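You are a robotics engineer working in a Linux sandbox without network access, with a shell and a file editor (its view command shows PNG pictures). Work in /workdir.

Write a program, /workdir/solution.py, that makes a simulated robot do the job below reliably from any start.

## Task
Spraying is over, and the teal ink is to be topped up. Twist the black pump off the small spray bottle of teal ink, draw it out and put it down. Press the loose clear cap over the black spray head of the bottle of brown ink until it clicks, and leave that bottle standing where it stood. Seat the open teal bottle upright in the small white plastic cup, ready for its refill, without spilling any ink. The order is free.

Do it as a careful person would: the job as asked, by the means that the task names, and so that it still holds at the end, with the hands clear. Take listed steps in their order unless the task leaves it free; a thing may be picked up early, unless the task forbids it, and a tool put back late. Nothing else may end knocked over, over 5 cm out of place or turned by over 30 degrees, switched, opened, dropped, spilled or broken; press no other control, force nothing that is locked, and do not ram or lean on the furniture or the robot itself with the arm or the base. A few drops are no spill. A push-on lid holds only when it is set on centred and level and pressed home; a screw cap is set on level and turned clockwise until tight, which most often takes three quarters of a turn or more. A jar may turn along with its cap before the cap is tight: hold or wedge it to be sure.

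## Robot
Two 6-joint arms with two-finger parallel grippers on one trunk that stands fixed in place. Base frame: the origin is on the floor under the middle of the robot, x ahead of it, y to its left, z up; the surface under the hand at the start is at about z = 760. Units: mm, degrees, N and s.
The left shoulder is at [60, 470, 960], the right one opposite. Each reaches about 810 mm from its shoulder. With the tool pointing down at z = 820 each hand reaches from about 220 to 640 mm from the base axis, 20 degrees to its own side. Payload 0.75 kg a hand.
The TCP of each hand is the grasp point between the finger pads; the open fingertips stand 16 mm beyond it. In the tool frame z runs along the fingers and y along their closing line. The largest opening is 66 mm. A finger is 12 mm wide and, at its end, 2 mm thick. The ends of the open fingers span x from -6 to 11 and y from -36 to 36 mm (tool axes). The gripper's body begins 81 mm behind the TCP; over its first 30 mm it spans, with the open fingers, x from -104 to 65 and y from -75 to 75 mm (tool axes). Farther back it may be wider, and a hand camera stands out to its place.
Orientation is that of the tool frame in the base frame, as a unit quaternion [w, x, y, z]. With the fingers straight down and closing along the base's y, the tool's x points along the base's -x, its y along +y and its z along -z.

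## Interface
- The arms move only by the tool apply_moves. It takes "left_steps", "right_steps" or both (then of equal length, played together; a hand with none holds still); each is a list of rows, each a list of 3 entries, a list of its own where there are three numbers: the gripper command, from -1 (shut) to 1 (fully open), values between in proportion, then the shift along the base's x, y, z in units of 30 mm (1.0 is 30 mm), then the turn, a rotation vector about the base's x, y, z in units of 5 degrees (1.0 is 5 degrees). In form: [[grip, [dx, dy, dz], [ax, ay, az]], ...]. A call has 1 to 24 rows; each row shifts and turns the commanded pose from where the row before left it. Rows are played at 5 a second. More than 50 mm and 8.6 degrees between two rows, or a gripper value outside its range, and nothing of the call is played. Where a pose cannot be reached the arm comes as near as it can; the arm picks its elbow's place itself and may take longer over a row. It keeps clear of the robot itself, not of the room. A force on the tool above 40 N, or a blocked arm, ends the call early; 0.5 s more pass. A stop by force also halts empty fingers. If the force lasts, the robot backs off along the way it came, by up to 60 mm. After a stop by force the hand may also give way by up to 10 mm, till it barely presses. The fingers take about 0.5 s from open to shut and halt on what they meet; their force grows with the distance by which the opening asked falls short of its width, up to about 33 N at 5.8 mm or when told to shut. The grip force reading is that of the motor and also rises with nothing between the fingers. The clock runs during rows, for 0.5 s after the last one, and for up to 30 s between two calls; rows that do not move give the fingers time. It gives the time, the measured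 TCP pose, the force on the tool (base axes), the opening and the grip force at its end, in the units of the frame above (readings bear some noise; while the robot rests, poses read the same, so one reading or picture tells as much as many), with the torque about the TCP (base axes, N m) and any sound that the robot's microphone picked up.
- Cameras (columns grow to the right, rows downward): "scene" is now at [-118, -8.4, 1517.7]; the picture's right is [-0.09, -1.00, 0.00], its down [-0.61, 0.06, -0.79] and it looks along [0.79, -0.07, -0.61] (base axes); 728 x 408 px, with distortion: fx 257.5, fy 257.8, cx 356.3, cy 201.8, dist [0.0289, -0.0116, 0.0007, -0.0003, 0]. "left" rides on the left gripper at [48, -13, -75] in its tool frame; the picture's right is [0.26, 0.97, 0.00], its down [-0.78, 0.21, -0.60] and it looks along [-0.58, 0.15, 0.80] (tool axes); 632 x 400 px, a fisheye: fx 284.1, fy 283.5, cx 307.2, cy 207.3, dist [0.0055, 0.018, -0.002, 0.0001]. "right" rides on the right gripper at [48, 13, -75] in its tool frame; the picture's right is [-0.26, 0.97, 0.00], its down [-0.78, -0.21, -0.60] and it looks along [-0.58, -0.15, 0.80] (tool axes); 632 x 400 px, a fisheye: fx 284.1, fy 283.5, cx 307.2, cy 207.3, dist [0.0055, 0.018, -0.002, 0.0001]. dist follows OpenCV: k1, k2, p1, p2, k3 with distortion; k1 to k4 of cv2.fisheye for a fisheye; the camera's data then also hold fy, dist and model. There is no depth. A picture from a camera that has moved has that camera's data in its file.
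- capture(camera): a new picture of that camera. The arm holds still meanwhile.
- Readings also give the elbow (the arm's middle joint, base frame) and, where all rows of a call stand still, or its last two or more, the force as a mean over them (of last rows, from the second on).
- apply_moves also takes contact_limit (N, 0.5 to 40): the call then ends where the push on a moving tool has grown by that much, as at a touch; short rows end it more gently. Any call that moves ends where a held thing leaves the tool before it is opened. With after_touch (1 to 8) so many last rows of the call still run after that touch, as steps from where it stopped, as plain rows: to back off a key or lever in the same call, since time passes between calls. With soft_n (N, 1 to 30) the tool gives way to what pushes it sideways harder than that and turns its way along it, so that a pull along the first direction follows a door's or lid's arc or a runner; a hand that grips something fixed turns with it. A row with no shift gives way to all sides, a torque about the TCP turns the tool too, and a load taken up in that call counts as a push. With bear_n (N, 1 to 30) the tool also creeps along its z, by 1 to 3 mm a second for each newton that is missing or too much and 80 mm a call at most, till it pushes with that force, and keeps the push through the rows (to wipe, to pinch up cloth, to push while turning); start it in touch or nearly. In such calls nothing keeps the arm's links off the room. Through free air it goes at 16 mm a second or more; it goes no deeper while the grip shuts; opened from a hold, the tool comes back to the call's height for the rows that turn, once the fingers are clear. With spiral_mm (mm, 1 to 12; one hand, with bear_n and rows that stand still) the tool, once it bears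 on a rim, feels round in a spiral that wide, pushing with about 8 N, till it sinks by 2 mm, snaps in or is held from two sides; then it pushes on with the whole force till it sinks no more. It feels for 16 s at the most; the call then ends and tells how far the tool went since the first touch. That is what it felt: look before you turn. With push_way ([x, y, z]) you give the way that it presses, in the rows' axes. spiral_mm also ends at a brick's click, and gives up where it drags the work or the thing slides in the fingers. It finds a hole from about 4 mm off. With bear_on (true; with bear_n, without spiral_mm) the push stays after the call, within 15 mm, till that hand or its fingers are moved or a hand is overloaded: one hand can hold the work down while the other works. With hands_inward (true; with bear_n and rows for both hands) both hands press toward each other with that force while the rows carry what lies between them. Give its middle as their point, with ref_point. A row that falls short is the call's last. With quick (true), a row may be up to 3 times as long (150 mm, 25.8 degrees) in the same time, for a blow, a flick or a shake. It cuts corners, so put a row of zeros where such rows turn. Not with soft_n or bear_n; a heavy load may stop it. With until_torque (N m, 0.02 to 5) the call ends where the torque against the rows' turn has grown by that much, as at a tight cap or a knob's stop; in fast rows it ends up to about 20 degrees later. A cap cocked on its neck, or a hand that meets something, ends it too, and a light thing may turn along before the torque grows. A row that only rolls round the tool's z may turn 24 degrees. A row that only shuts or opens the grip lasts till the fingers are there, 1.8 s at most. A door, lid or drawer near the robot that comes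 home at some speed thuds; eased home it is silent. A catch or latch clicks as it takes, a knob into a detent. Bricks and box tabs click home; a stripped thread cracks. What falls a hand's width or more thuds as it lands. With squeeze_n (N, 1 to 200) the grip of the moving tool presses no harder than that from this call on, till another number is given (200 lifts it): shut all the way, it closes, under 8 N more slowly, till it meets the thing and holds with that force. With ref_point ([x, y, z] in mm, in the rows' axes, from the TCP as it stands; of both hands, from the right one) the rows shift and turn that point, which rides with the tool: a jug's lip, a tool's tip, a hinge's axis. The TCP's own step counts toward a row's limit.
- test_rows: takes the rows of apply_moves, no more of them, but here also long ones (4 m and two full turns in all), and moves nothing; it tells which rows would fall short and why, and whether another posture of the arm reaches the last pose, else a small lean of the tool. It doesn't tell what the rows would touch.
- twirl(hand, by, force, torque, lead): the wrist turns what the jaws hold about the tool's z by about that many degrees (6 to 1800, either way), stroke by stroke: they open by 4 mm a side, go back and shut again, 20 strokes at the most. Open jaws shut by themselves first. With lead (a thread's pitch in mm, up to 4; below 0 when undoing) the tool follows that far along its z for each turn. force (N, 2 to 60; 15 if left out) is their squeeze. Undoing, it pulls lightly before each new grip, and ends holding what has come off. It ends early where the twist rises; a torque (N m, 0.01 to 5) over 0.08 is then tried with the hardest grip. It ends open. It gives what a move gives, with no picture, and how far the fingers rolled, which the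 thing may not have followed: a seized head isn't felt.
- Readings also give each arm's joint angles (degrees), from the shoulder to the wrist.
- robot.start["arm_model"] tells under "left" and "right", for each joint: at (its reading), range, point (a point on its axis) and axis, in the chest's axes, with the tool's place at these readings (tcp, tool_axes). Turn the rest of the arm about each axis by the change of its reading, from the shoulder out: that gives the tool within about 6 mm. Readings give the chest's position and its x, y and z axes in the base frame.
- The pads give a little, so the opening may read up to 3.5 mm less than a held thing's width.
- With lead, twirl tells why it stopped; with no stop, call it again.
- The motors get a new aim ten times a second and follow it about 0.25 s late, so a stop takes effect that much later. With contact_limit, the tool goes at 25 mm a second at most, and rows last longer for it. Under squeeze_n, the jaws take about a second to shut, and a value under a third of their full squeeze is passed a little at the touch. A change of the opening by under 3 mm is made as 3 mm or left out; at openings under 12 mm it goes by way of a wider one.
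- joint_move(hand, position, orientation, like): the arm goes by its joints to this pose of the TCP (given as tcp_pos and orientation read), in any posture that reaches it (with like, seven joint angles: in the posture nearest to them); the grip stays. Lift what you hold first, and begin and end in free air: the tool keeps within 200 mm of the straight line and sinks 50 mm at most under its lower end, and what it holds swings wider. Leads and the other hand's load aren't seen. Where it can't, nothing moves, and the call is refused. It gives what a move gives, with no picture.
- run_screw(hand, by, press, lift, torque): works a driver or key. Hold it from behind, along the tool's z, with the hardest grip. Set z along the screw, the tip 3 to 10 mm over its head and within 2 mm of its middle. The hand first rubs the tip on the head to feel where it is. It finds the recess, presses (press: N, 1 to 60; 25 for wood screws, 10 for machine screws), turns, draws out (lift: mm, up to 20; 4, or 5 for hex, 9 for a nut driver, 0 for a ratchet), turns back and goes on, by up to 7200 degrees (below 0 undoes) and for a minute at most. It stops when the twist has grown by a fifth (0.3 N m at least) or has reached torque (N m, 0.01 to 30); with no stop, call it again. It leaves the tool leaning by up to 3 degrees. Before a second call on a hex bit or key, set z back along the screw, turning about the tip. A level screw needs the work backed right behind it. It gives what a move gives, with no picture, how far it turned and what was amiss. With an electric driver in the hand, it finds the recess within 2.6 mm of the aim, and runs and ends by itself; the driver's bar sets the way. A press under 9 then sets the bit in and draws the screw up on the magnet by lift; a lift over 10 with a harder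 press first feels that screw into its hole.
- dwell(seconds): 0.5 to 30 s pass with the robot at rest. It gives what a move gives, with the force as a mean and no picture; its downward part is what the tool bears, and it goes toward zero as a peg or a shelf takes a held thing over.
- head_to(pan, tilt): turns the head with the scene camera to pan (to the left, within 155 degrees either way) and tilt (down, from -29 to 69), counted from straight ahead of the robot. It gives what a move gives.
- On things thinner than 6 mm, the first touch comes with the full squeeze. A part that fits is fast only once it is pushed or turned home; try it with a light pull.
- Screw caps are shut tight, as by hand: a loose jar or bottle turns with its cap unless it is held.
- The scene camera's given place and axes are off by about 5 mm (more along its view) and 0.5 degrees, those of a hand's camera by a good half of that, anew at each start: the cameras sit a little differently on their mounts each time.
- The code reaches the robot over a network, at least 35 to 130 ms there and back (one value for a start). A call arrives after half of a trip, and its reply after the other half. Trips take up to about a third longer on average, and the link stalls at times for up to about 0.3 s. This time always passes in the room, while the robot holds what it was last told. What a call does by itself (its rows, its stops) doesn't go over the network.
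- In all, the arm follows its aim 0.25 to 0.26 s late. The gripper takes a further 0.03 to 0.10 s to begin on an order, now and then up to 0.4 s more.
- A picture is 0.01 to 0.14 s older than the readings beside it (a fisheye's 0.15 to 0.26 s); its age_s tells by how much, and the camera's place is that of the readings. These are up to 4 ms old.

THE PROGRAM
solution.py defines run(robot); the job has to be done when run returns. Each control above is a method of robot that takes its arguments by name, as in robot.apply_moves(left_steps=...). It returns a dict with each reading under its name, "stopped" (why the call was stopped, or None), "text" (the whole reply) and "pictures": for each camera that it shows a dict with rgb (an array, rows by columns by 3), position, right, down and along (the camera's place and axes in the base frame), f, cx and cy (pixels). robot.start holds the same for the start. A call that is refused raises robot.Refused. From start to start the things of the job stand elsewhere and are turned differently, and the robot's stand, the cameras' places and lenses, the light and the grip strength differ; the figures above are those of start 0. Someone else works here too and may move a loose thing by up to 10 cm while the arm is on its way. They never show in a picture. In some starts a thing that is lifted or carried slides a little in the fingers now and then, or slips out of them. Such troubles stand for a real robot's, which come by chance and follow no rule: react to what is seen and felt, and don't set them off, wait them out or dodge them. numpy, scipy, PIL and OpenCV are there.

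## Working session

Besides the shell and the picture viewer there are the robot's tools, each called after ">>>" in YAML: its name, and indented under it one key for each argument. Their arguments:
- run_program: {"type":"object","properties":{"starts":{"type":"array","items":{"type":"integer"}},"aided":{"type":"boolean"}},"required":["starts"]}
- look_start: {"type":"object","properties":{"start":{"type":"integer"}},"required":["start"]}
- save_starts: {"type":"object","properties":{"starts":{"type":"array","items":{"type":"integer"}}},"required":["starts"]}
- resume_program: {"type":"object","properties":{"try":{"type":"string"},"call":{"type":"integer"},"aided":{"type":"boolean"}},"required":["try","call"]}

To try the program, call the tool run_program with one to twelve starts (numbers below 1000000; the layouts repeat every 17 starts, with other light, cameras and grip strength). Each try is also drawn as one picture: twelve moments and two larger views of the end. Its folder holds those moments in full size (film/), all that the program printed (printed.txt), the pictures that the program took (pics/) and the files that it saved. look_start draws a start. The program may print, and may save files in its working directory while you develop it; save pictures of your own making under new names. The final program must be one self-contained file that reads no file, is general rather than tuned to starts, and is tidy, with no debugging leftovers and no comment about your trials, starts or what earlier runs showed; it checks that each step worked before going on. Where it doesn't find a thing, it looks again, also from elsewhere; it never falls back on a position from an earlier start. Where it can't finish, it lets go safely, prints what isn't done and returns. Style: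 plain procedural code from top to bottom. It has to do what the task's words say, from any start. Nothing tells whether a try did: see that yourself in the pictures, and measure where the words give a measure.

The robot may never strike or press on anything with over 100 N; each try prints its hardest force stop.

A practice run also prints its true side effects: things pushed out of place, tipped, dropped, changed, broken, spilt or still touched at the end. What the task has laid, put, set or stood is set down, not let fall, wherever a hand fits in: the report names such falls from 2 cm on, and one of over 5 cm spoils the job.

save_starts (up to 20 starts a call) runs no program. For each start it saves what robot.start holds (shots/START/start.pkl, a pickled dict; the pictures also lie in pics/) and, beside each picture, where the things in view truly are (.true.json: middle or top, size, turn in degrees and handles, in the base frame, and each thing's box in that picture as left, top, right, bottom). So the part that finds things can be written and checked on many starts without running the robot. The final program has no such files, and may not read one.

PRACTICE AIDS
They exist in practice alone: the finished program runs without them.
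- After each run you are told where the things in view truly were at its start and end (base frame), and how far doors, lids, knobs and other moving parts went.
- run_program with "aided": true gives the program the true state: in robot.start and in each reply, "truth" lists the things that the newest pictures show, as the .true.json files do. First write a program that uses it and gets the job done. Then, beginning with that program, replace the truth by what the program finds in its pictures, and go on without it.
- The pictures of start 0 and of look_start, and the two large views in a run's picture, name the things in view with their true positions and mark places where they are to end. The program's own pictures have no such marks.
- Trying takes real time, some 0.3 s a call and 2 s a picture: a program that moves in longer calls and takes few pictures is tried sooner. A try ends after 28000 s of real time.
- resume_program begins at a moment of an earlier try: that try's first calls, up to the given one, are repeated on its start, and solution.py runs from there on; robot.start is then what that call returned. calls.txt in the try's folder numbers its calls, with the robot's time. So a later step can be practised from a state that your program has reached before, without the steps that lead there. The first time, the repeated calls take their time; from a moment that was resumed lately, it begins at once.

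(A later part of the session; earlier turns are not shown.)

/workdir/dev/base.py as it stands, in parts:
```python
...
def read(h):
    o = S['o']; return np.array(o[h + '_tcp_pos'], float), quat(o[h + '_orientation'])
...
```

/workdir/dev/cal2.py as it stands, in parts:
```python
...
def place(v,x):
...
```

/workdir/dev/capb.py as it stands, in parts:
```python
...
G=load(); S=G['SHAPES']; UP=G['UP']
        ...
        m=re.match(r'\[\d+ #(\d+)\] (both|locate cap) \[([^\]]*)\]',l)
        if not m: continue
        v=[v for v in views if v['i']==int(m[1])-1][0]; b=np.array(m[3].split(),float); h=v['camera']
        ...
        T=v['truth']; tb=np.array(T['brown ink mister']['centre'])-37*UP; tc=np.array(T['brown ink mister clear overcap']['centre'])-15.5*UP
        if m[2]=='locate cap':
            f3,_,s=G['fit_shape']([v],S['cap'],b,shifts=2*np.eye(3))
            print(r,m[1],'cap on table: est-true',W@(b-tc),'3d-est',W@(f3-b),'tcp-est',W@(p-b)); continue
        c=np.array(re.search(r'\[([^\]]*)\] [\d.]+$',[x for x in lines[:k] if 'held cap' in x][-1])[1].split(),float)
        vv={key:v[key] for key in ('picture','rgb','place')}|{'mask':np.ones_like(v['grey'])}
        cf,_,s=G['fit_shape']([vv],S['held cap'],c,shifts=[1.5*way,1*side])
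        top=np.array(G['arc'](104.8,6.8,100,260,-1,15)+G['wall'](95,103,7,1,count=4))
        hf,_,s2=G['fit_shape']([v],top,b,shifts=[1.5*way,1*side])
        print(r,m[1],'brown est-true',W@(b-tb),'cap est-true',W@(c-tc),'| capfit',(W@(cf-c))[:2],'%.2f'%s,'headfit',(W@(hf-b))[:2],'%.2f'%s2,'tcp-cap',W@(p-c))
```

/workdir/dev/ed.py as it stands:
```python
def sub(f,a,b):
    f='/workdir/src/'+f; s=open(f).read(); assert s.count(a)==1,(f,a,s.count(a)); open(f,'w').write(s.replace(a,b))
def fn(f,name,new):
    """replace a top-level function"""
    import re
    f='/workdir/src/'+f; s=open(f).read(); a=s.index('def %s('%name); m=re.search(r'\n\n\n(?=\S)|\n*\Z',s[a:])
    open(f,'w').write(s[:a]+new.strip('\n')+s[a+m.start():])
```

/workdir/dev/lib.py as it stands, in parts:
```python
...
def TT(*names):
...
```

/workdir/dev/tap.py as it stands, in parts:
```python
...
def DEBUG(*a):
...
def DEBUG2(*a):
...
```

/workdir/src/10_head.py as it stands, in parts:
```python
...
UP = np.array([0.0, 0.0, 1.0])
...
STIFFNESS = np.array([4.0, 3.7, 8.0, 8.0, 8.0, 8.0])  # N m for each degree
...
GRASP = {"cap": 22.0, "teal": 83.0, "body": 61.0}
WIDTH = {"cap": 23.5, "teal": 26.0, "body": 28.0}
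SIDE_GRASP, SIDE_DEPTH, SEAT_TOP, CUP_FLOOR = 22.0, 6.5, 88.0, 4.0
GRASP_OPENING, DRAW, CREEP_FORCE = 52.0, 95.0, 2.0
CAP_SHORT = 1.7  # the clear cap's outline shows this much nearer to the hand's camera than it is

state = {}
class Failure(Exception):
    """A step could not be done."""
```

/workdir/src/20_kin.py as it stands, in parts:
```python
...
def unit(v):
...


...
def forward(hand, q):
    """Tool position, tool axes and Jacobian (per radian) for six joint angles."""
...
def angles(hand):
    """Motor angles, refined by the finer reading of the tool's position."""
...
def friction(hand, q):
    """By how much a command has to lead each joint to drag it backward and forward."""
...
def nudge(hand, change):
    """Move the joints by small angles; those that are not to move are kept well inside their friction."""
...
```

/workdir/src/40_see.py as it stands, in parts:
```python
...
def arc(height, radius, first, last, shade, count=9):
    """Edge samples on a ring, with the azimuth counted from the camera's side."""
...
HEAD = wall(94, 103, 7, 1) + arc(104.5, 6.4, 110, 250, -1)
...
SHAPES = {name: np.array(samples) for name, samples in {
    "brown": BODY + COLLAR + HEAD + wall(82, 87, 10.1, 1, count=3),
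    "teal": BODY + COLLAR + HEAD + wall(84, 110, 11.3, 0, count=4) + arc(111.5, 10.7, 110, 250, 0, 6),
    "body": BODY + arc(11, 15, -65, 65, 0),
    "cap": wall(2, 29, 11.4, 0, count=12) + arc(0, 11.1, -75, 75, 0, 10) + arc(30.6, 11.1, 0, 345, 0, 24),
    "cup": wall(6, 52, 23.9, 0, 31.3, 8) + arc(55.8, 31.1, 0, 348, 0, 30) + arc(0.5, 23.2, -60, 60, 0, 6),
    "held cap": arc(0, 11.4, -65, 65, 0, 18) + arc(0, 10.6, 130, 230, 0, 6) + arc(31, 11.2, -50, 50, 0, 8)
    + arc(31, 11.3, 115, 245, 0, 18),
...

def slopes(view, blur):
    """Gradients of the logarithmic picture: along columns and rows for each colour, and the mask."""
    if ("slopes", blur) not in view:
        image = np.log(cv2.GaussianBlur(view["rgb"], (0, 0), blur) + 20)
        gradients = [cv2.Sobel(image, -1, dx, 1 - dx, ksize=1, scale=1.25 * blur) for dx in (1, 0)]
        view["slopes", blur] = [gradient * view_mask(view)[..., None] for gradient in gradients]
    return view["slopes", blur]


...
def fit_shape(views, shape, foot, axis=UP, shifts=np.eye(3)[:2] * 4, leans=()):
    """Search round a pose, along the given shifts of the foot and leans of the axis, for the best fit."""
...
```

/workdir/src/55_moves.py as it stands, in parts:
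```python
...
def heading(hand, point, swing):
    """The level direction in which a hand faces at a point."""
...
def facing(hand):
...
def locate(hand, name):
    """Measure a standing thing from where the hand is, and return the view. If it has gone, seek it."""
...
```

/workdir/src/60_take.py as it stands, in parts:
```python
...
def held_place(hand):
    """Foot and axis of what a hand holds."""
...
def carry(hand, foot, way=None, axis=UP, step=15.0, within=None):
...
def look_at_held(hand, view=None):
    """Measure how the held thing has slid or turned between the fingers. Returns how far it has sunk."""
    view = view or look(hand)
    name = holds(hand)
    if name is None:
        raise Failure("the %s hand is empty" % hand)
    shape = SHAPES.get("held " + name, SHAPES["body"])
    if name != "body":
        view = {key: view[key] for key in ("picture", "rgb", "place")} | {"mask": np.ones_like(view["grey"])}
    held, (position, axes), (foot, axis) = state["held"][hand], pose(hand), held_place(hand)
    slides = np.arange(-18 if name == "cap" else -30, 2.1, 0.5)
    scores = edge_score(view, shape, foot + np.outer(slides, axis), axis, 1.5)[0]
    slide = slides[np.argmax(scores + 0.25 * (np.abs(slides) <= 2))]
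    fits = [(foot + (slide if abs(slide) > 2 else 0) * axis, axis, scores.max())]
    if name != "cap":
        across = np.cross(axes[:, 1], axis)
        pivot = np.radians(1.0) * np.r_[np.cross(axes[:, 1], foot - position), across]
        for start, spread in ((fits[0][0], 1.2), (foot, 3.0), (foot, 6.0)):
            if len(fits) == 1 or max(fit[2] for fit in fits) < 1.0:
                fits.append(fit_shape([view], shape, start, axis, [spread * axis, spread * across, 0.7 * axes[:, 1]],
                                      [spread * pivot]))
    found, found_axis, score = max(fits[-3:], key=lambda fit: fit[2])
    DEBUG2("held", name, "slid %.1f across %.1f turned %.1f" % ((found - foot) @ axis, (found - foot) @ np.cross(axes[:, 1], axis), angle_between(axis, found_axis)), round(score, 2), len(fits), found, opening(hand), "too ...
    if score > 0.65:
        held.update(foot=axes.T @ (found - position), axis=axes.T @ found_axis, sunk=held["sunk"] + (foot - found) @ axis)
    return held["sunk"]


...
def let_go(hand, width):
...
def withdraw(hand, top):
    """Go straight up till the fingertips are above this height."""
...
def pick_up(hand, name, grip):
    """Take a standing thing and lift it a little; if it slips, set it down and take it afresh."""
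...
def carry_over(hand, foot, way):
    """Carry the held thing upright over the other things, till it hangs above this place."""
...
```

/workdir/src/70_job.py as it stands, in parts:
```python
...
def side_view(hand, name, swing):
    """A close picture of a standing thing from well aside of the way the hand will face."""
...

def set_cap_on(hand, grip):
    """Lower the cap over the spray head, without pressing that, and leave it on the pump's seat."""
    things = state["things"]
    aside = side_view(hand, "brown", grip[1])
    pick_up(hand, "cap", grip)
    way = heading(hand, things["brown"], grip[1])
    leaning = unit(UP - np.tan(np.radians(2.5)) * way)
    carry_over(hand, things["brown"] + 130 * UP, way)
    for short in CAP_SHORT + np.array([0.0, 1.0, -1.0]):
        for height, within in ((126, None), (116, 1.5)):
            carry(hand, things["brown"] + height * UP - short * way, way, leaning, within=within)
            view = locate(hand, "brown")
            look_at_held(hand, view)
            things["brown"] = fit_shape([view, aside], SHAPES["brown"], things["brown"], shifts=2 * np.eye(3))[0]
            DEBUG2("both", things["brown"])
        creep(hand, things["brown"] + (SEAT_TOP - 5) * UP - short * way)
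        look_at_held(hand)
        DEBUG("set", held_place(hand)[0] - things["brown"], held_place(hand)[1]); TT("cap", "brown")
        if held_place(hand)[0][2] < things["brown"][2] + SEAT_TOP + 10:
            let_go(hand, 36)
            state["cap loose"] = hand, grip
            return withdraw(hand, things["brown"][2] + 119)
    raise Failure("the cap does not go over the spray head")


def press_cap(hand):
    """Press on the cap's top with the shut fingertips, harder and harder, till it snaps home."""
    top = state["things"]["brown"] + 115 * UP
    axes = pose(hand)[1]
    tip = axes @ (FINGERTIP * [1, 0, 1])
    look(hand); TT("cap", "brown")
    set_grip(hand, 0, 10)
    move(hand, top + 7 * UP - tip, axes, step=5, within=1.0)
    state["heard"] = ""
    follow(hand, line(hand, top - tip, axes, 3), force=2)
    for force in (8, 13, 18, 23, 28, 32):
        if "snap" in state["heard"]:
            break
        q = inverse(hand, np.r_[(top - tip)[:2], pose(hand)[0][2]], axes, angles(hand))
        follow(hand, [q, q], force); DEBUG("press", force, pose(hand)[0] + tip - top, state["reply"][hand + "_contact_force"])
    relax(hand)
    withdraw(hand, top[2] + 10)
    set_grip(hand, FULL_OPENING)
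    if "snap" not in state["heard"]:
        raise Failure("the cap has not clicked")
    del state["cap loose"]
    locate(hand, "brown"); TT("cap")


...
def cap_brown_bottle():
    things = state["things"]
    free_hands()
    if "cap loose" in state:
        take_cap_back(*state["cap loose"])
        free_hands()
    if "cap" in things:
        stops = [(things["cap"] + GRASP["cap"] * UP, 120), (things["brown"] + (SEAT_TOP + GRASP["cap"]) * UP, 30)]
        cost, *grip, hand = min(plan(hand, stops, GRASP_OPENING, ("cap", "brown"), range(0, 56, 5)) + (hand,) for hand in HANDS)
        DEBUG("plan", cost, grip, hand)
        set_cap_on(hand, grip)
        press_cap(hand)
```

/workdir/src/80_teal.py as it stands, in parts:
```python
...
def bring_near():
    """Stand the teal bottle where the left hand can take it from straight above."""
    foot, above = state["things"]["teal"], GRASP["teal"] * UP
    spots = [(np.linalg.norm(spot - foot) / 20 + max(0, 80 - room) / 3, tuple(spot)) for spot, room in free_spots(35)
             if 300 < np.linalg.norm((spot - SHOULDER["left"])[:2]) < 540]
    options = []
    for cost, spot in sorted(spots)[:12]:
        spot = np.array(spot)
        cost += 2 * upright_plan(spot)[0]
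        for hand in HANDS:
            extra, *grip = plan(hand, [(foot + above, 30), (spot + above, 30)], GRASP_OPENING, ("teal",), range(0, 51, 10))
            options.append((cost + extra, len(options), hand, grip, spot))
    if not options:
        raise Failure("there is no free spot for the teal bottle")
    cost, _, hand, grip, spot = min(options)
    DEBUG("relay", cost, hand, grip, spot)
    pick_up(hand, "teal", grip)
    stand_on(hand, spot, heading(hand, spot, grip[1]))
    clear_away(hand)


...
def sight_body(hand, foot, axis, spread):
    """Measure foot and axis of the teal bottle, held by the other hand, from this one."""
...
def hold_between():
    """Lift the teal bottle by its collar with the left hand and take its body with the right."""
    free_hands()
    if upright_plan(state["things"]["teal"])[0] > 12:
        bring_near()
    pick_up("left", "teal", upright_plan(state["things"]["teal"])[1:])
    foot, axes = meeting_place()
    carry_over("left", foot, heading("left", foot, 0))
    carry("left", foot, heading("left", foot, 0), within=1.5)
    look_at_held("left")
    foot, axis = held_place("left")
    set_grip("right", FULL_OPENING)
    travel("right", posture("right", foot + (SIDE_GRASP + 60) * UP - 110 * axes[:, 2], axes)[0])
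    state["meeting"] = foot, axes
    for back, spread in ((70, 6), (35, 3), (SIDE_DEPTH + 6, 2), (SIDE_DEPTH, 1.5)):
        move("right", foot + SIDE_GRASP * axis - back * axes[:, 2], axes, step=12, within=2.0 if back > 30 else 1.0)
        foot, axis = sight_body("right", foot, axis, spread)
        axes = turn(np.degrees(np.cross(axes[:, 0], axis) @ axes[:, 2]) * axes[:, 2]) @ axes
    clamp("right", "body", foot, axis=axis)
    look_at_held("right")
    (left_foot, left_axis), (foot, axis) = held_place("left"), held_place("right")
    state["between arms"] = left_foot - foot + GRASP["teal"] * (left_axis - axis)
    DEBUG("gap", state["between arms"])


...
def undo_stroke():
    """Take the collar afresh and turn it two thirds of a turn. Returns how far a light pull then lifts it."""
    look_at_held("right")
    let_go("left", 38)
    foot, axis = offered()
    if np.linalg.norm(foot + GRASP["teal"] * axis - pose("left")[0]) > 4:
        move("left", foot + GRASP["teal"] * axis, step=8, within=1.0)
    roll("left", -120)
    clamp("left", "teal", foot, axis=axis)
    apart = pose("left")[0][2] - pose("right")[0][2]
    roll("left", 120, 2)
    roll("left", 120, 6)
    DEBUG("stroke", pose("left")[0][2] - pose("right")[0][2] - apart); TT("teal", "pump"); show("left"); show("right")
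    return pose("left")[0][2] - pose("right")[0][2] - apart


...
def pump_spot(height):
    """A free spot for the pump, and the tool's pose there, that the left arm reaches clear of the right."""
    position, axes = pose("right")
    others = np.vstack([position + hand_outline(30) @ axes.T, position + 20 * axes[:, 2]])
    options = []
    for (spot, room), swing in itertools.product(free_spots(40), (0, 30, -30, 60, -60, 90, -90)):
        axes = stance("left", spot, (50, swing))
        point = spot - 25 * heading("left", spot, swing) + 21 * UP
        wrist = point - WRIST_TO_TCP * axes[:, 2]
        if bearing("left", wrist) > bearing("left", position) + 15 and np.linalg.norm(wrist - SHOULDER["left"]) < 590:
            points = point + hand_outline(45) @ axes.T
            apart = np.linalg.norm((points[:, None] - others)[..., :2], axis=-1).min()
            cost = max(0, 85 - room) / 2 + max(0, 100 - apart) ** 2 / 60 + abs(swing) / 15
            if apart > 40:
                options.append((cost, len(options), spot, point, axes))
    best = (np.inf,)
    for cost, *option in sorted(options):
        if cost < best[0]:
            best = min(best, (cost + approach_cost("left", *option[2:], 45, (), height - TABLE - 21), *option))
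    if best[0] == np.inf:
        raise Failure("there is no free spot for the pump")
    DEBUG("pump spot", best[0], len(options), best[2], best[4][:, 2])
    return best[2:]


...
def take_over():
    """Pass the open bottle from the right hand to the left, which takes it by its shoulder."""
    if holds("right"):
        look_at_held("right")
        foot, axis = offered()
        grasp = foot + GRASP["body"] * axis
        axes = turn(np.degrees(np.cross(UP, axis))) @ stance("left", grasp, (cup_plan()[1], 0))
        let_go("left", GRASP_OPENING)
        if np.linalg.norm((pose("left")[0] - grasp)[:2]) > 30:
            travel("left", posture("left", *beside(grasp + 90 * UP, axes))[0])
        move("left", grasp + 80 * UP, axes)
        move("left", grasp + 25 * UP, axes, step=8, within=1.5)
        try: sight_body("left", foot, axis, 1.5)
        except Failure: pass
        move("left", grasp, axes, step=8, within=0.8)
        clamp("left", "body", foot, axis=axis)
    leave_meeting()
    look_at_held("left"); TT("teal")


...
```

```bash
cd /workdir/dev; python3 - <<'E'
s=open('capb.py').read()
s=s.replace('''r'\\[([^\\]]*)\\] [\\d.]+$',[x for x in lines[:k] if 'held cap' in x][-1])[1]''','''r'\\d \\[([^\\]]*)\\] [\\d.]+',[x for x in lines[:k] if 'held cap' in x][-1])[1]''')
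s=s.replace("        if m[2]=='locate cap':\n","        if m[2]=='locate cap':\n            if np.linalg.norm(p-b)>40: continue\n            cax=a.T@UP*[1,0,1]\n")
s=s.replace("cf,_,s=G['fit_shape']([vv],S['held cap'],c,shifts","ax=a@cax; tc=tc+15.5*(UP-ax)\n        cf,_,s=G['fit_shape']([vv],S['held cap'],c,ax,shifts")
s=s.replace("print(r,m[1],'brown est-true',W@(b-tb),'cap est-true',W@(c-tc),'| capfit',(W@(cf-c))[:2],'%.2f'%s,'headfit',(W@(hf-b))[:2],'%.2f'%s2,'tcp-cap',W@(p-c))",
"print(r[:3],r[9:],m[1],'h %.0f'%(c-b)[2],'br',W@(b-tb),'cap',W@(c-tc),'bias',(W@(b-tb-c+tc))[:2],'| capfit',(W@(cf-c))[:2],'%.2f'%s,'headfit',(W@(hf-b))[:2],'%.2f'%s2,'left',(W@(hf-tb-cf+tc))[:2],'tilt %.1f'%np.degrees(ax@way))")
s=s.replace("""print(r,m[1],'cap on table: est-true',W@(b-tc),'3d-est',W@(f3-b),'tcp-est',W@(p-b)); continue""","continue")
open('capb.py','w').write(s)
E
python3 capb.py 024_start3 024_start6 024_start22 024_start29 025_start6 025_start22 025_start7 025_start10
```

```text
024 3 109 h 122 br [ 7.77  3.6  -0.53] cap [5.17 3.35 0.95] bias [2.59 0.25] | capfit [0.54 0.22] 0.86 headfit [-1.31  0.34] 2.03 left [0.74 0.37] tilt 0.2
024 3 122 h 111 br [ 8.15  3.2  -0.71] cap [5.65 3.47 1.21] bias [ 2.5  -0.26] | capfit [0.49 0.14] 0.84 headfit [-1.2   0.29] 2.33 left [ 0.81 -0.12] tilt 0.1
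024 6 113 h 122 br [ 0.73 -1.9  -0.15] cap [-0.08 -1.66 -0.39] bias [ 0.81 -0.24] | capfit [ 0.96 -0.02] 1.02 headfit [-0.28 -0.25] 1.04 left [-0.43 -0.47] tilt 0.4
024 6 119 h 119 br [ 0.5  -2.03  0.05] cap [ 0.08 -2.66 -0.19] bias [0.42 0.62] | capfit [ 1.13 -0.48] 0.93 headfit [-0.65 -0.67] 1.14 left [-1.36  0.44] tilt 0.3
024 22 108 h 122 br [ 1.36 -2.83 -0.4 ] cap [ 0.44 -2.74 -0.02] bias [ 0.91 -0.09] | capfit [1.4  0.38] 0.79 headfit [-0.92 -0.78] 0.96 left [-1.41 -1.25] tilt -0.3
024 22 123 h 111 br [ 1.39 -2.79 -0.42] cap [ 0.09 -3.1  -0.44] bias [1.3  0.31] | capfit [ 1.15 -0.4 ] 0.79 headfit [-0.53 -0.44] 1.05 left [-0.38  0.28] tilt 0.9
024 22 203 h 122 br [ 2.24 -1.81 -0.69] cap [ 1.38 -2.54  0.1 ] bias [0.87 0.73] | capfit [0.7  0.51] 0.79 headfit [-0.41 -0.48] 0.78 left [-0.25 -0.26] tilt -0.0
024 22 218 h 112 br [ 2.23 -1.96 -0.91] cap [ 0.83 -1.92  0.62] bias [ 1.4  -0.04] | capfit [0.49 0.13] 0.57 headfit [-0.36 -0.22] 0.97 left [ 0.55 -0.39] tilt 1.3
024 22 294 h 121 br [ 2.28 -2.04 -0.67] cap [ 1.23 -2.56  2.27] bias [1.05 0.52] | capfit [-0.77 -0.05] 0.68 headfit [-0.44 -1.21] 0.64 left [ 1.38 -0.65] tilt 0.2
024 22 312 h 110 br [ 2.43 -2.29 -0.5 ] cap [ 1.28 -2.85  2.3 ] bias [1.14 0.56] | capfit [-2.39 -0.06] 0.61 headfit [-0.96 -0.82] 1.51 left [ 2.58 -0.2 ] tilt 1.7
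024 29 112 h 123 br [3.49 3.7  0.29] cap [2.08 3.18 0.48] bias [1.41 0.51] | capfit [1.06 0.85] 0.94 headfit [-1.1 -0.4] 1.75 left [-0.75 -0.74] tilt 0.3
024 29 120 h 111 br [3.43 3.6  0.38] cap [2.37 3.52 0.89] bias [1.07 0.08] | capfit [ 0.56 -0.04] 0.82 headfit [-1.12 -0.39] 1.54 left [-0.62 -0.26] tilt 1.0
024 29 199 h 126 br [ 1.77 -5.02 -0.33] cap [ 0.09 -4.2   0.31] bias [ 1.68 -0.83] | capfit [ 1.29 -0.36] 0.68 headfit [-0.86  0.55] 1.39 left [-0.48  0.09] tilt 0.2
024 29 210 h 111 br [ 1.53 -4.71 -0.31] cap [ 0.21 -4.11 -0.43] bias [ 1.32 -0.6 ] | capfit [0.79 0.06] 0.98 headfit [-0.93  0.11] 1.30 left [-0.4  -0.55] tilt 0.9
025 6 109 h 126 br [ 0.45 -1.38  0.46] cap [-0.1  -1.03 -0.15] bias [ 0.56 -0.36] | capfit [ 0.42 -0.07] 0.72 headfit [-0.47 -0.27] 1.18 left [-0.33 -0.55] tilt -2.3
025 6 113 h 117 br [ 0.2  -1.37  0.36] cap [ 0.   -1.57 -0.2 ] bias [0.2 0.2] | capfit [0.46 0.13] 0.74 headfit [-0.52 -0.08] 1.16 left [-0.78 -0.01] tilt -2.4
025 22 110 h 128 br [ 1.18 -2.82 -0.96] cap [ 1.57 -2.8  -0.03] bias [-0.4  -0.01] | capfit [-0.74 -0.07] 0.65 headfit [-0.62 -0.33] 1.23 left [-0.27 -0.27] tilt -2.8
025 22 115 h 116 br [ 1.4  -2.7  -0.96] cap [ 1.96 -2.93  0.06] bias [-0.56  0.24] | capfit [-1.22 -0.05] 0.85 headfit [-0.71 -0.21] 1.31 left [-0.05  0.08] tilt -2.8
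025 7 106 h 125 br [ 1.05  0.82 -0.34] cap [-0.41  0.73 -0.7 ] bias [1.46 0.09] | capfit [0.9  0.18] 1.05 headfit [-1.46 -0.38] 1.76 left [-0.9  -0.48] tilt -2.5
025 7 110 h 117 br [ 1.06  0.93 -0.4 ] cap [-0.71  1.11 -0.01] bias [ 1.77 -0.18] | capfit [0.77 0.17] 1.11 headfit [-1.26  0.08] 1.71 left [-0.26 -0.27] tilt -2.4
025 10 109 h 127 br [ 8.78 -2.23  0.54] cap [ 7.89 -2.17 -0.41] bias [ 0.89 -0.06] | capfit [ 0.43 -0.21] 0.88 headfit [-1.12  0.11] 1.48 left [-0.66  0.26] tilt -2.6
025 10 113 h 115 br [ 8.78 -2.34  0.34] cap [ 7.38 -1.66 -0.89] bias [ 1.4  -0.69] | capfit [ 1.17 -0.35] 0.86 headfit [-1.05 -0.06] 1.15 left [-0.82 -0.4 ] tilt -2.6
```

```bash
cd /workdir/dev; python3 - <<'E'
s=open('capb.py').read()
a=s.index("        print(r[:3]")
s=s[:a]+'''        ac=np.cross(a[:,1],ax); piv=np.radians(2)*np.r_[np.cross(a[:,1],c-p),ac]
        c2,ax2,s3=G['fit_shape']([vv],S['held cap'],c,ax,[1*ax,1.2*ac,.4*a[:,1]],[piv])
        tcc=np.array(T['brown ink mister clear overcap']['centre']); tf=tcc-15.5*ax2
        print(r[:3],r[9:],m[1],'b+h %.1f'%(way@(hf-tb-c+tc)),'xy %.1f'%(way@(hf-tb-cf+tc)),'full %.1f'%(way@(hf-tb-c2+tf)),'moved',W@(c2-c),'tilt %.1f -> %.1f true %d'%(np.degrees(ax@way),np.degrees(ax2@way),T['brown ink mister clear overcap']['tilt']),'%.2f %.2f'%(s,s3))
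'''
open('capb2.py','w').write(s)
E
python3 capb2.py 024_start3 024_start6 024_start22 024_start29 025_start6 025_start22 025_start7 025_start10
```

```text
024 3 109 b+h 1.3 xy 0.7 full 2.3 moved [-0.64  0.19  0.95] tilt 0.2 -> -1.4 true 0 0.86 1.04
024 3 122 b+h 1.3 xy 0.8 full 2.8 moved [-0.64 -0.11  1.38] tilt 0.1 -> -3.0 true 0 0.84 1.18
024 6 113 b+h 0.5 xy -0.4 full -0.5 moved [ 0.91  0.   -0.06] tilt 0.4 -> 0.7 true 0 1.02 1.04
024 6 119 b+h -0.2 xy -1.4 full -0.6 moved [0.5  0.02 1.01] tilt 0.3 -> 0.0 true 0 0.93 1.07
024 22 108 b+h -0.0 xy -1.4 full -0.6 moved [ 1.32  0.17 -0.88] tilt -0.3 -> -2.9 true 0 0.79 0.99
024 22 123 b+h 0.8 xy -0.4 full 0.2 moved [ 1.2   0.03 -0.02] tilt 0.9 -> -1.4 true 1 0.79 0.81
024 22 203 b+h 0.5 xy -0.2 full -0.8 moved [ 1.71  0.5  -1.01] tilt -0.0 -> -1.7 true 0 0.79 1.09
024 22 218 b+h 1.0 xy 0.5 full -0.1 moved [ 1.61  0.08 -0.69] tilt 1.3 -> -0.6 true 1 0.57 0.91
024 22 294 b+h 0.6 xy 1.4 full 1.0 moved [-0.1   0.08 -1.92] tilt 0.2 -> -0.9 true 3 0.68 1.01
024 22 312 b+h 0.2 xy 2.6 full 0.8 moved [-0.36 -0.01 -1.67] tilt 1.7 -> 0.7 true 5 0.61 0.85
024 29 112 b+h 0.3 xy -0.8 full -0.2 moved [ 1.36  0.16 -0.02] tilt 0.3 -> -2.7 true 0 0.94 0.99
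024 29 120 b+h -0.1 xy -0.6 full -1.3 moved [ 1.86 -0.16 -0.54] tilt 1.0 -> -1.1 true 1 0.82 1.01
024 29 199 b+h 0.8 xy -0.5 full -0.2 moved [ 1.78 -0.25 -0.52] tilt 0.2 -> -2.7 true 0 0.68 1.11
024 29 210 b+h 0.4 xy -0.4 full -0.7 moved [ 1.23 -0.03 -0.26] tilt 0.9 -> 0.5 true 1 0.98 1.04
025 6 109 b+h 0.1 xy -0.3 full -0.6 moved [ 1.24 -0.1  -0.78] tilt -2.3 -> -4.6 true 2 0.72 0.85
025 6 113 b+h -0.3 xy -0.8 full -0.9 moved [ 0.85  0.34 -0.84] tilt -2.4 -> -3.3 true 2 0.74 0.92
025 22 110 b+h -1.0 xy -0.3 full -0.4 moved [ 0.01  0.05 -1.52] tilt -2.8 -> -5.0 true 3 0.65 0.91
025 22 115 b+h -1.3 xy -0.1 full -0.1 moved [-0.38  0.01 -1.03] tilt -2.8 -> -5.6 true 3 0.85 1.14
025 7 106 b+h 0.0 xy -0.9 full -1.3 moved [ 1.67  0.16 -0.36] tilt -2.5 -> -3.8 true 2 1.05 1.19
025 7 110 b+h 0.5 xy -0.3 full -0.2 moved [1.1  0.17 0.  ] tilt -2.4 -> -3.8 true 2 1.11 1.24
025 10 109 b+h -0.2 xy -0.7 full -1.9 moved [ 2.08  0.04 -0.41] tilt -2.6 -> -4.0 true 3 0.88 1.01
025 10 113 b+h 0.3 xy -0.8 full -0.8 moved [ 1.74 -0.15 -0.15] tilt -2.6 -> -4.7 true 3 0.86 1.03
```

```bash
cd /workdir/dev; python3 - <<'E'
from ed import *
fn('60_take.py','creep','''
def creep(hand, foot, slack=0.3):
    """Lower the held thing to a place, or till it touches lightly, keeping it right over that place.

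    Only the two shoulder joints and the wrist's bend move, so that the elbow's friction cannot lead it
    astray. A touch shows as the shoulder's command leading by slack more than on the first, free stretch.
    """
    top, free_lead = held_place(hand)[0][2], -np.inf
    for _ in range(70):
        q, now = angles(hand), held_place(hand)[0]
        position, _, jacobian = forward(hand, q + state["offset"][hand])
        lever = np.radians(jacobian[:3] + np.cross(jacobian[3:].T, now - position).T)
        miss, lead, change = foot - now, state["command"][hand][1] - q[1], np.zeros(6)
        DEBUG2("   creep", np.round(miss, 1), "lead %.2f free %.2f model %.2f" % (lead, free_lead, friction(hand, q)[1, 1]), state["reply"][hand + "_contact_force"][2])
        if top - now[2] < 7:
            free_lead = min(max(free_lead, lead), friction(hand, q)[1, 1] + 0.5)
        if miss[2] > -1 or lead > free_lead + slack:
            return
        if np.linalg.norm(miss[:2]) < (0.8 if lead <= free_lead else 2.0):
            change[1] = CREEP_FORCE * -jacobian[2, 1] / 1000 / STIFFNESS[1]
        change[[0, 4]] = np.linalg.solve(lever[:2, [0, 4]], 0.6 * miss[:2] - lever[:2, 1] * change[1])
        before = state["command"][hand] - q
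        nudge(hand, change)
        DEBUG2("   step", *["%.3f" % v for v in np.r_[before, change, state["command"][hand] - q, angles(hand) - q]])
''')
sub('10_head.py','''
CAP_SHORT = 1.7  # the clear cap's outline shows this much nearer to the hand's camera than it is''','')
sub('10_head.py','"teal": 26.0,','"teal": 26.0, "pump": 26.0,')
sub('40_see.py','''    "held cap":''','''    "head": HEAD + arc(104.8, 6.8, 100, 260, -1, 11),
    "held cap":''')
sub('40_see.py','''def slopes(view, blur):''','''def unmasked(view):
    """The view with the fingers' part of the picture kept, for looking at what lies between them."""
    return {key: view[key] for key in ("picture", "rgb", "place")} | {"mask": np.ones_like(view["grey"])}


def slopes(view, blur):''')
sub('60_take.py','''        view = {key: view[key] for key in ("picture", "rgb", "place")} | {"mask": np.ones_like(view["grey"])}''','''        view = unmasked(view)''')
fn('70_job.py','set_cap_on','''
def aim_at_head(hand, aside):
    """Where the held cap has to come down, from a picture that shows it together with the spray head."""
    things, view = state["things"], locate(hand, "brown")
    look_at_held(hand, view)
    things["brown"] = fit_shape([view, aside], SHAPES["brown"], things["brown"], shifts=2 * np.eye(3))[0]
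    DEBUG2("both", things["brown"])
    foot, axis = held_place(hand)
    head = fit_shape([view], SHAPES["head"], things["brown"], shifts=[facing(hand)])[0]
    seen = fit_shape([unmasked(view)], SHAPES["held cap"], foot, axis, shifts=[facing(hand)])[0]
    DEBUG2("aim", head - things["brown"], seen - foot)
    return head - (seen - foot) / 2


def set_cap_on(hand, grip):
    """Lower the cap over the spray head, without pressing that, and leave it on the pump's seat."""
    aside = side_view(hand, "brown", grip[1])
    pick_up(hand, "cap", grip)
    aim = state["things"]["brown"]
    way = heading(hand, aim, grip[1])
    leaning = unit(UP - np.tan(np.radians(2.5)) * way)
    carry_over(hand, aim + 130 * UP, way)
    for shift in (0.0, 1.0, -1.0):
        for height, within in ((126, None), (116, 1.5)):
            carry(hand, aim + height * UP, way, leaning, within=within)
            aim = aim_at_head(hand, aside) + shift * way
        creep(hand, aim + (HEAD_TOP - 6) * UP, 0.12)
        look_at_held(hand)
        DEBUG("over", held_place(hand)[0] - aim); TT("cap", "brown")
        if held_place(hand)[0][2] < aim[2] + HEAD_TOP - 3.5:
            creep(hand, aim + (SEAT_TOP - 5) * UP)
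            DEBUG2("set", held_place(hand)[0] - aim, held_place(hand)[1]); TT("cap", "brown")
            let_go(hand, 36)
            state["cap loose"] = hand, grip
            return withdraw(hand, aim[2] + 119)
    raise Failure("the cap does not go over the spray head")
''')
sub('10_head.py','SIDE_GRASP, SIDE_DEPTH, SEAT_TOP, CUP_FLOOR = 22.0, 6.5, 88.0, 4.0','SIDE_GRASP, SIDE_DEPTH = 22.0, 7.0\nSEAT_TOP, HEAD_TOP, CUP_FLOOR = 88.0, 105.0, 4.0')
sub('80_teal.py','''        try: sight_body("left", foot, axis, 1.5)
        except Failure: pass
''','')
sub('70_job.py','DEBUG("press"','DEBUG2("press"')
sub('80_teal.py','DEBUG("pump spot"','DEBUG2("pump spot"')
sub('80_teal.py','DEBUG("relay"','DEBUG2("relay"')
sub('80_teal.py','DEBUG("gap"','DEBUG2("gap"')
sub('80_teal.py','DEBUG("stroke"','DEBUG2("stroke"')
sub('70_job.py','DEBUG("plan"','DEBUG2("plan"')
E
cd ..; ./build.sh dev/lib.py
```

```text
(no output)
```

>>> run_program:
  starts: [39,2,4,8,9,11]
  aided: true

```text
start 39: the program ran to its end; ended at 469 s after 407 calls; force stops 0; side effects: none; picture: runs/026_start39/film.png
truly, at the start (base frame, mm): teal ink mister middle [474.0, 262.0, 797.0], turned -45.0 degrees; brown ink mister pump collar middle [368.0, 368.0, 806.0], turned -45.0 degrees; mixing cup top [330.0, 431.0, 764.0], turned 85.0 degrees; brown ink mister spray head middle [368.0, 368.0, 859.0], slid to -0.0 (shut 0.0, open 5.0); teal ink mister spray head middle [474.0, 262.0, 859.0], slid to -0.0 (shut 0.0, open 5.0); teal ink mister clear overcap middle [474.0, 262.0, 856.0], turned -45.0 degrees; brown ink mister middle [368.0, 368.0, 797.0], turned -45.0 degrees; teal ink mister pump collar middle [474.0, 262.0, 806.0], turned -45.0 degrees; mixing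 cup middle [330.0, 431.0, 788.0], turned 85.0 degrees; brown ink mister clear overcap middle [233.0, 375.0, 775.0], turned -45.0 degrees
truly, at the end (base frame, mm): teal ink mister middle [332.0, 432.0, 801.0], turned -30.0 degrees; brown ink mister pump collar middle [368.0, 367.0, 806.0], turned -45.0 degrees; mixing cup top [329.0, 432.0, 764.0], turned 85.0 degrees; brown ink mister spray head middle [368.0, 367.0, 859.0], slid to -0.0 (shut 0.0, open 5.0); brown ink mister clear overcap middle [368.0, 367.0, 856.0], turned -35.0 degrees; mixing cup middle [329.0, 432.0, 788.0], turned 85.0 degrees; brown ink mister middle [368.0, 367.0, 797.0], turned -45.0 degrees; filigree diamond ornament middle [423.0, 639.0, 763.0], turned -45.0 degrees; keyhole ornament middle [412.0, 674.0, 763.0], turned -45.0 degrees; paint-stained paper sheet middle [427.0, 682.0, 762.0], its own corners [[249.0, 645.0, 761.0], [403.0, 502.0, 761.0], [595.0, 717.0, 778.0], [451.0, 862.0, 765.0]], 100% lying open; scroll ornament middle [465.0, 666.0, 763.0], turned -45.0 degrees; acanthus leaf ornament middle [395.0, 710.0, 764.0], turned -45.0 degrees; clock dial ornament middle [458.0, 709.0, 763.0], turned -45.0 degrees; silicone craft mat middle [519.0, 647.0, 760.0], turned -45.0 degrees; water mister middle [519.0, 736.0, 776.0], turned 68.0 degrees
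truly, parts that move: brown ink mister spray head slides from 0 (shut) to 5 (open) mm: -0 at the start, -0 to -0 on the way, -0 at the end; teal ink mister spray head slides from 0 (shut) to 5 (open) mm: -0 at the start, -0 to -0 on the way, -0 at the end
[172 #156] over [-0.07  0.2  99.26]
[199 #186]   TEXT apply_moves ['heard: snap']
[464 #403] seated [1.48 0.77 4.  ] 1.1745657164025582
The job is done.
cpu 34.728132609

start 2: the program ran to its end; ended at 496 s after 422 calls; force stops 0; side effects: none; picture: runs/026_start2/film.png
truly, at the start (base frame, mm): teal ink mister middle [420.0, -150.0, 797.0], turned -90.0 degrees; brown ink mister pump collar middle [420.0, 0.0, 806.0], turned -90.0 degrees; mixing cup top [418.0, 222.0, 764.0], turned 7.0 degrees; teal ink mister spray head middle [420.0, -150.0, 859.0], slid to -0.0 (shut 0.0, open 5.0); teal ink mister clear overcap middle [420.0, -150.0, 856.0], turned -90.0 degrees; brown ink mister spray head middle [420.0, 0.0, 859.0], slid to -0.0 (shut 0.0, open 5.0); teal ink mister pump collar middle [420.0, -150.0, 806.0], turned -90.0 degrees; brown ink mister clear overcap middle [330.0, 100.0, 775.0], turned -90.0 degrees; brown ink mister middle [420.0, 0.0, 797.0], turned -90.0 degrees; mixing cup middle [418.0, 222.0, 788.0], turned 7.0 degrees; filigree diamond ornament middle [651.0, 153.0, 763.0], turned -90.0 degrees; felt wax dauber middle [550.0, -380.0, 793.0], turned -90.0 degrees; keyhole ornament middle [668.0, 185.0, 763.0], turned -90.0 degrees
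truly, at the end (base frame, mm): teal ink mister middle [418.0, 223.0, 801.0], turned -15.0 degrees; brown ink mister pump collar middle [420.0, 0.0, 806.0], turned -90.0 degrees; mixing cup top [418.0, 222.0, 764.0], turned 7.0 degrees; teal ink mister pump collar middle [330.0, 289.0, 775.0], turned -28.0 degrees; teal ink mister clear overcap middle [357.0, 331.0, 773.0], turned -28.0 degrees; teal ink mister spray head middle [358.0, 333.0, 773.0], slid to -0.0 (shut 0.0, open 5.0); mixing cup middle [418.0, 222.0, 788.0], turned 7.0 degrees; felt wax dauber middle [550.0, -380.0, 793.0], turned -90.0 degrees; paper violet middle [558.0, 442.0, 789.0], turned -90.0 degrees; brown ink mister spray head middle [420.0, 0.0, 859.0], slid to -0.0 (shut 0.0, open 5.0); paper violet middle [556.0, 498.0, 789.0], turned -90.0 degrees
truly, parts that move: teal ink mister spray head slides from 0 (shut) to 5 (open) mm: -0 at the start, -0 to -0 on the way, -0 at the end; brown ink mister spray head slides from 0 (shut) to 5 (open) mm: -0 at the start, -0 to -0 on the way, -0 at the end
[152 #127] over [-0.31  0.07 99.79]
[176 #152]   TEXT apply_moves ['heard: snap']
[490 #418] seated [-2.18  1.42  4.  ] 1.2385301481779052
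The job is done.
cpu 47.026037418

start 4: the program ran to its end; ended at 489 s after 416 calls; force stops 0; side effects: none; picture: runs/026_start4/film.png
truly, at the start (base frame, mm): teal ink mister middle [470.0, -100.0, 797.0], turned -90.0 degrees; brown ink mister pump collar middle [470.0, 50.0, 806.0], turned -90.0 degrees; mixing cup top [494.0, 150.0, 764.0], turned 174.0 degrees; teal ink mister spray head middle [470.0, -100.0, 859.0], slid to -0.0 (shut 0.0, open 5.0); teal ink mister clear overcap middle [470.0, -100.0, 856.0], turned -90.0 degrees; teal ink mister pump collar middle [470.0, -100.0, 806.0], turned -90.0 degrees; brown ink mister spray head middle [470.0, 50.0, 859.0], slid to -0.0 (shut 0.0, open 5.0); brown ink mister clear overcap middle [380.0, 150.0, 775.0], turned -90.0 degrees; brown ink mister middle [470.0, 50.0, 797.0], turned -90.0 degrees; mixing cup middle [494.0, 150.0, 788.0], turned 174.0 degrees; felt wax dauber middle [600.0, -330.0, 793.0], turned -90.0 degrees
truly, at the end (base frame, mm): teal ink mister middle [498.0, 149.0, 801.0], turned -27.0 degrees; brown ink mister pump collar middle [470.0, 50.0, 806.0], turned -90.0 degrees; mixing cup top [494.0, 150.0, 764.0], turned 174.0 degrees; teal ink mister pump collar middle [358.0, 237.0, 775.0], turned 131.0 degrees; mixing cup middle [494.0, 150.0, 788.0], turned 174.0 degrees; felt wax dauber middle [600.0, -330.0, 793.0], turned -90.0 degrees
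truly, parts that move: teal ink mister spray head slides from 0 (shut) to 5 (open) mm: -0 at the start, -0 to -0 on the way, -0 at the end; brown ink mister spray head slides from 0 (shut) to 5 (open) mm: -0 at the start, -0 to -0 on the way, -0 at the end
[162 #142] over [ 1.09 -1.11 98.77]
[190 #174]   TEXT apply_moves ['heard: snap']
[482 #410] seated [ 1.57 -0.89  4.  ] 1.03703148159797
The job is done.
cpu 46.12572389

start 8: the program ran to its end; ended at 552 s after 447 calls; force stops 0; side effects: none; picture: runs/026_start8/film.png
truly, at the start (base frame, mm): teal ink mister middle [420.0, -150.0, 797.0], turned -90.0 degrees; brown ink mister pump collar middle [420.0, 0.0, 806.0], turned -90.0 degrees; mixing cup top [399.0, 216.0, 764.0], turned 68.0 degrees; teal ink mister spray head middle [420.0, -150.0, 859.0], slid to -0.0 (shut 0.0, open 5.0); teal ink mister clear overcap middle [420.0, -150.0, 856.0], turned -90.0 degrees; brown ink mister spray head middle [420.0, 0.0, 859.0], slid to -0.0 (shut 0.0, open 5.0); teal ink mister pump collar middle [420.0, -150.0, 806.0], turned -90.0 degrees; brown ink mister clear overcap middle [330.0, 100.0, 775.0], turned -90.0 degrees; brown ink mister middle [420.0, 0.0, 797.0], turned -90.0 degrees; mixing cup middle [399.0, 216.0, 788.0], turned 68.0 degrees
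truly, at the end (base frame, mm): teal ink mister middle [401.0, 216.0, 801.0], turned -28.0 degrees; brown ink mister pump collar middle [420.0, 0.0, 806.0], turned -90.0 degrees; mixing cup top [400.0, 216.0, 764.0], turned 68.0 degrees; teal ink mister pump collar middle [317.0, 317.0, 775.0], turned 145.0 degrees; teal ink mister clear overcap middle [343.0, 359.0, 773.0], turned 145.0 degrees; teal ink mister spray head middle [344.0, 362.0, 773.0], slid to -0.0 (shut 0.0, open 5.0); mixing cup middle [400.0, 216.0, 788.0], turned 68.0 degrees; felt wax dauber middle [550.0, -380.0, 793.0], turned -90.0 degrees; paper violet middle [558.0, 442.0, 789.0], turned -90.0 degrees; brown ink mister spray head middle [420.0, 0.0, 859.0], slid to -0.0 (shut 0.0, open 5.0); brown ink mister clear overcap middle [420.0, 0.0, 856.0], turned -88.0 degrees; paper violet middle [556.0, 498.0, 789.0], turned -90.0 degrees
truly, parts that move: teal ink mister spray head slides from 0 (shut) to 5 (open) mm: -0 at the start, -0 to -0 on the way, -0 at the end; brown ink mister spray head slides from 0 (shut) to 5 (open) mm: -0 at the start, -0 to 0.4 on the way, -0 at the end
[162 #125] over [  0.99  -0.97 104.58]
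[179 #145] over [  0.32   0.26 104.59]
[215 #187] over [ 0.31 -0.35 96.49]
[234 #204]   TEXT apply_moves ['heard: snap']
[546 #443] seated [-2.57  0.44  4.  ] 1.175000907763354
The job is done.
cpu 46.460341842

start 9: the program ran to its end; ended at 477 s after 383 calls; force stops 0; side effects: none; picture: runs/026_start9/film.png
truly, at the start (base frame, mm): teal ink mister middle [470.0, -150.0, 797.0], turned -90.0 degrees; brown ink mister pump collar middle [470.0, 0.0, 806.0], turned -90.0 degrees; mixing cup top [449.0, 177.0, 764.0], turned -34.0 degrees; mixing cup middle [449.0, 177.0, 788.0], turned -34.0 degrees; brown ink mister clear overcap middle [380.0, 100.0, 775.0], turned -90.0 degrees; teal ink mister spray head middle [470.0, -150.0, 859.0], slid to -0.0 (shut 0.0, open 5.0); teal ink mister clear overcap middle [470.0, -150.0, 856.0], turned -90.0 degrees; brown ink mister spray head middle [470.0, 0.0, 859.0], slid to -0.0 (shut 0.0, open 5.0); teal ink mister pump collar middle [470.0, -150.0, 806.0], turned -90.0 degrees; brown ink mister middle [470.0, 0.0, 797.0], turned -90.0 degrees; paper violet middle [608.0, 442.0, 789.0], turned -90.0 degrees; filigree diamond ornament middle [701.0, 153.0, 763.0], turned -90.0 degrees; keyhole ornament middle [718.0, 185.0, 763.0], turned -90.0 degrees; acanthus leaf ornament middle [732.0, 222.0, 764.0], turned -90.0 degrees; paper violet middle [665.0, 428.0, 789.0], turned -90.0 degrees; paint-stained paper sheet middle [734.0, 180.0, 762.0], its own corners [[582.0, 280.0, 761.0], [590.0, 70.0, 761.0], [878.0, 86.0, 778.0], [879.0, 291.0, 765.0]], 100% lying open
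truly, at the end (base frame, mm): teal ink mister middle [451.0, 177.0, 801.0], turned -27.0 degrees; brown ink mister pump collar middle [470.0, 0.0, 806.0], turned -90.0 degrees; mixing cup top [449.0, 177.0, 764.0], turned -34.0 degrees; teal ink mister pump collar middle [360.0, 278.0, 775.0], turned 143.0 degrees; teal ink mister clear overcap middle [387.0, 320.0, 773.0], turned 143.0 degrees; teal ink mister spray head middle [389.0, 322.0, 773.0], slid to -0.0 (shut 0.0, open 5.0); mixing cup middle [449.0, 177.0, 788.0], turned -34.0 degrees; felt wax dauber middle [600.0, -380.0, 793.0], turned -90.0 degrees; paper violet middle [608.0, 442.0, 789.0], turned -90.0 degrees
truly, parts that move: teal ink mister spray head slides from 0 (shut) to 5 (open) mm: -0 at the start, -0 to -0 on the way, -0 at the end; brown ink mister spray head slides from 0 (shut) to 5 (open) mm: -0 at the start, -0 to -0 on the way, -0 at the end
[158 #129] over [ 0.13  0.16 97.5 ]
[177 #147]   TEXT apply_moves ['heard: snap']
[471 #379] seated [-0.54  1.05  4.  ] 1.1390063649218787
The job is done.
cpu 45.027410889

start 11: the program ran to its end; ended at 509 s after 405 calls; force stops 0; side effects: none; picture: runs/026_start11/film.png
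truly, at the start (base frame, mm): teal ink mister middle [470.0, -100.0, 797.0], turned -90.0 degrees; brown ink mister pump collar middle [470.0, 50.0, 806.0], turned -90.0 degrees; mixing cup top [461.0, 112.0, 764.0], turned -83.0 degrees; teal ink mister spray head middle [470.0, -100.0, 859.0], slid to -0.0 (shut 0.0, open 5.0); teal ink mister clear overcap middle [470.0, -100.0, 856.0], turned -90.0 degrees; teal ink mister pump collar middle [470.0, -100.0, 806.0], turned -90.0 degrees; brown ink mister spray head middle [470.0, 50.0, 859.0], slid to -0.0 (shut 0.0, open 5.0); brown ink mister clear overcap middle [380.0, 150.0, 775.0], turned -90.0 degrees; mixing cup middle [461.0, 112.0, 788.0], turned -83.0 degrees; brown ink mister middle [470.0, 50.0, 797.0], turned -90.0 degrees; felt wax dauber middle [600.0, -330.0, 793.0], turned -90.0 degrees
truly, at the end (base frame, mm): teal ink mister middle [462.0, 111.0, 801.0], turned -20.0 degrees; brown ink mister pump collar middle [470.0, 50.0, 806.0], turned -90.0 degrees; mixing cup top [461.0, 112.0, 764.0], turned -83.0 degrees; teal ink mister spray head middle [398.0, 252.0, 773.0], slid to -0.0 (shut 0.0, open 5.0); teal ink mister clear overcap middle [396.0, 250.0, 773.0], turned 142.0 degrees; teal ink mister pump collar middle [365.0, 211.0, 775.0], turned 142.0 degrees; felt wax dauber middle [600.0, -330.0, 793.0], turned -90.0 degrees; brown ink mister spray head middle [470.0, 50.0, 859.0], slid to -0.0 (shut 0.0, open 5.0); brown ink mister clear overcap middle [470.0, 50.0, 856.0], turned -90.0 degrees; mixing cup middle [461.0, 112.0, 788.0], turned -83.0 degrees
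truly, parts that move: teal ink mister spray head slides from 0 (shut) to 5 (open) mm: -0 at the start, -0 to -0 on the way, -0 at the end; brown ink mister spray head slides from 0 (shut) to 5 (open) mm: -0 at the start, -0 to -0 on the way, -0 at the end
[166 #134] over [-0.05  0.29 98.4 ]
[186 #154]   TEXT apply_moves ['heard: snap']
[502 #399] seated [-1.29 -0.06  4.  ] 1.06645049114647
The job is done.
cpu 48.503768809
```

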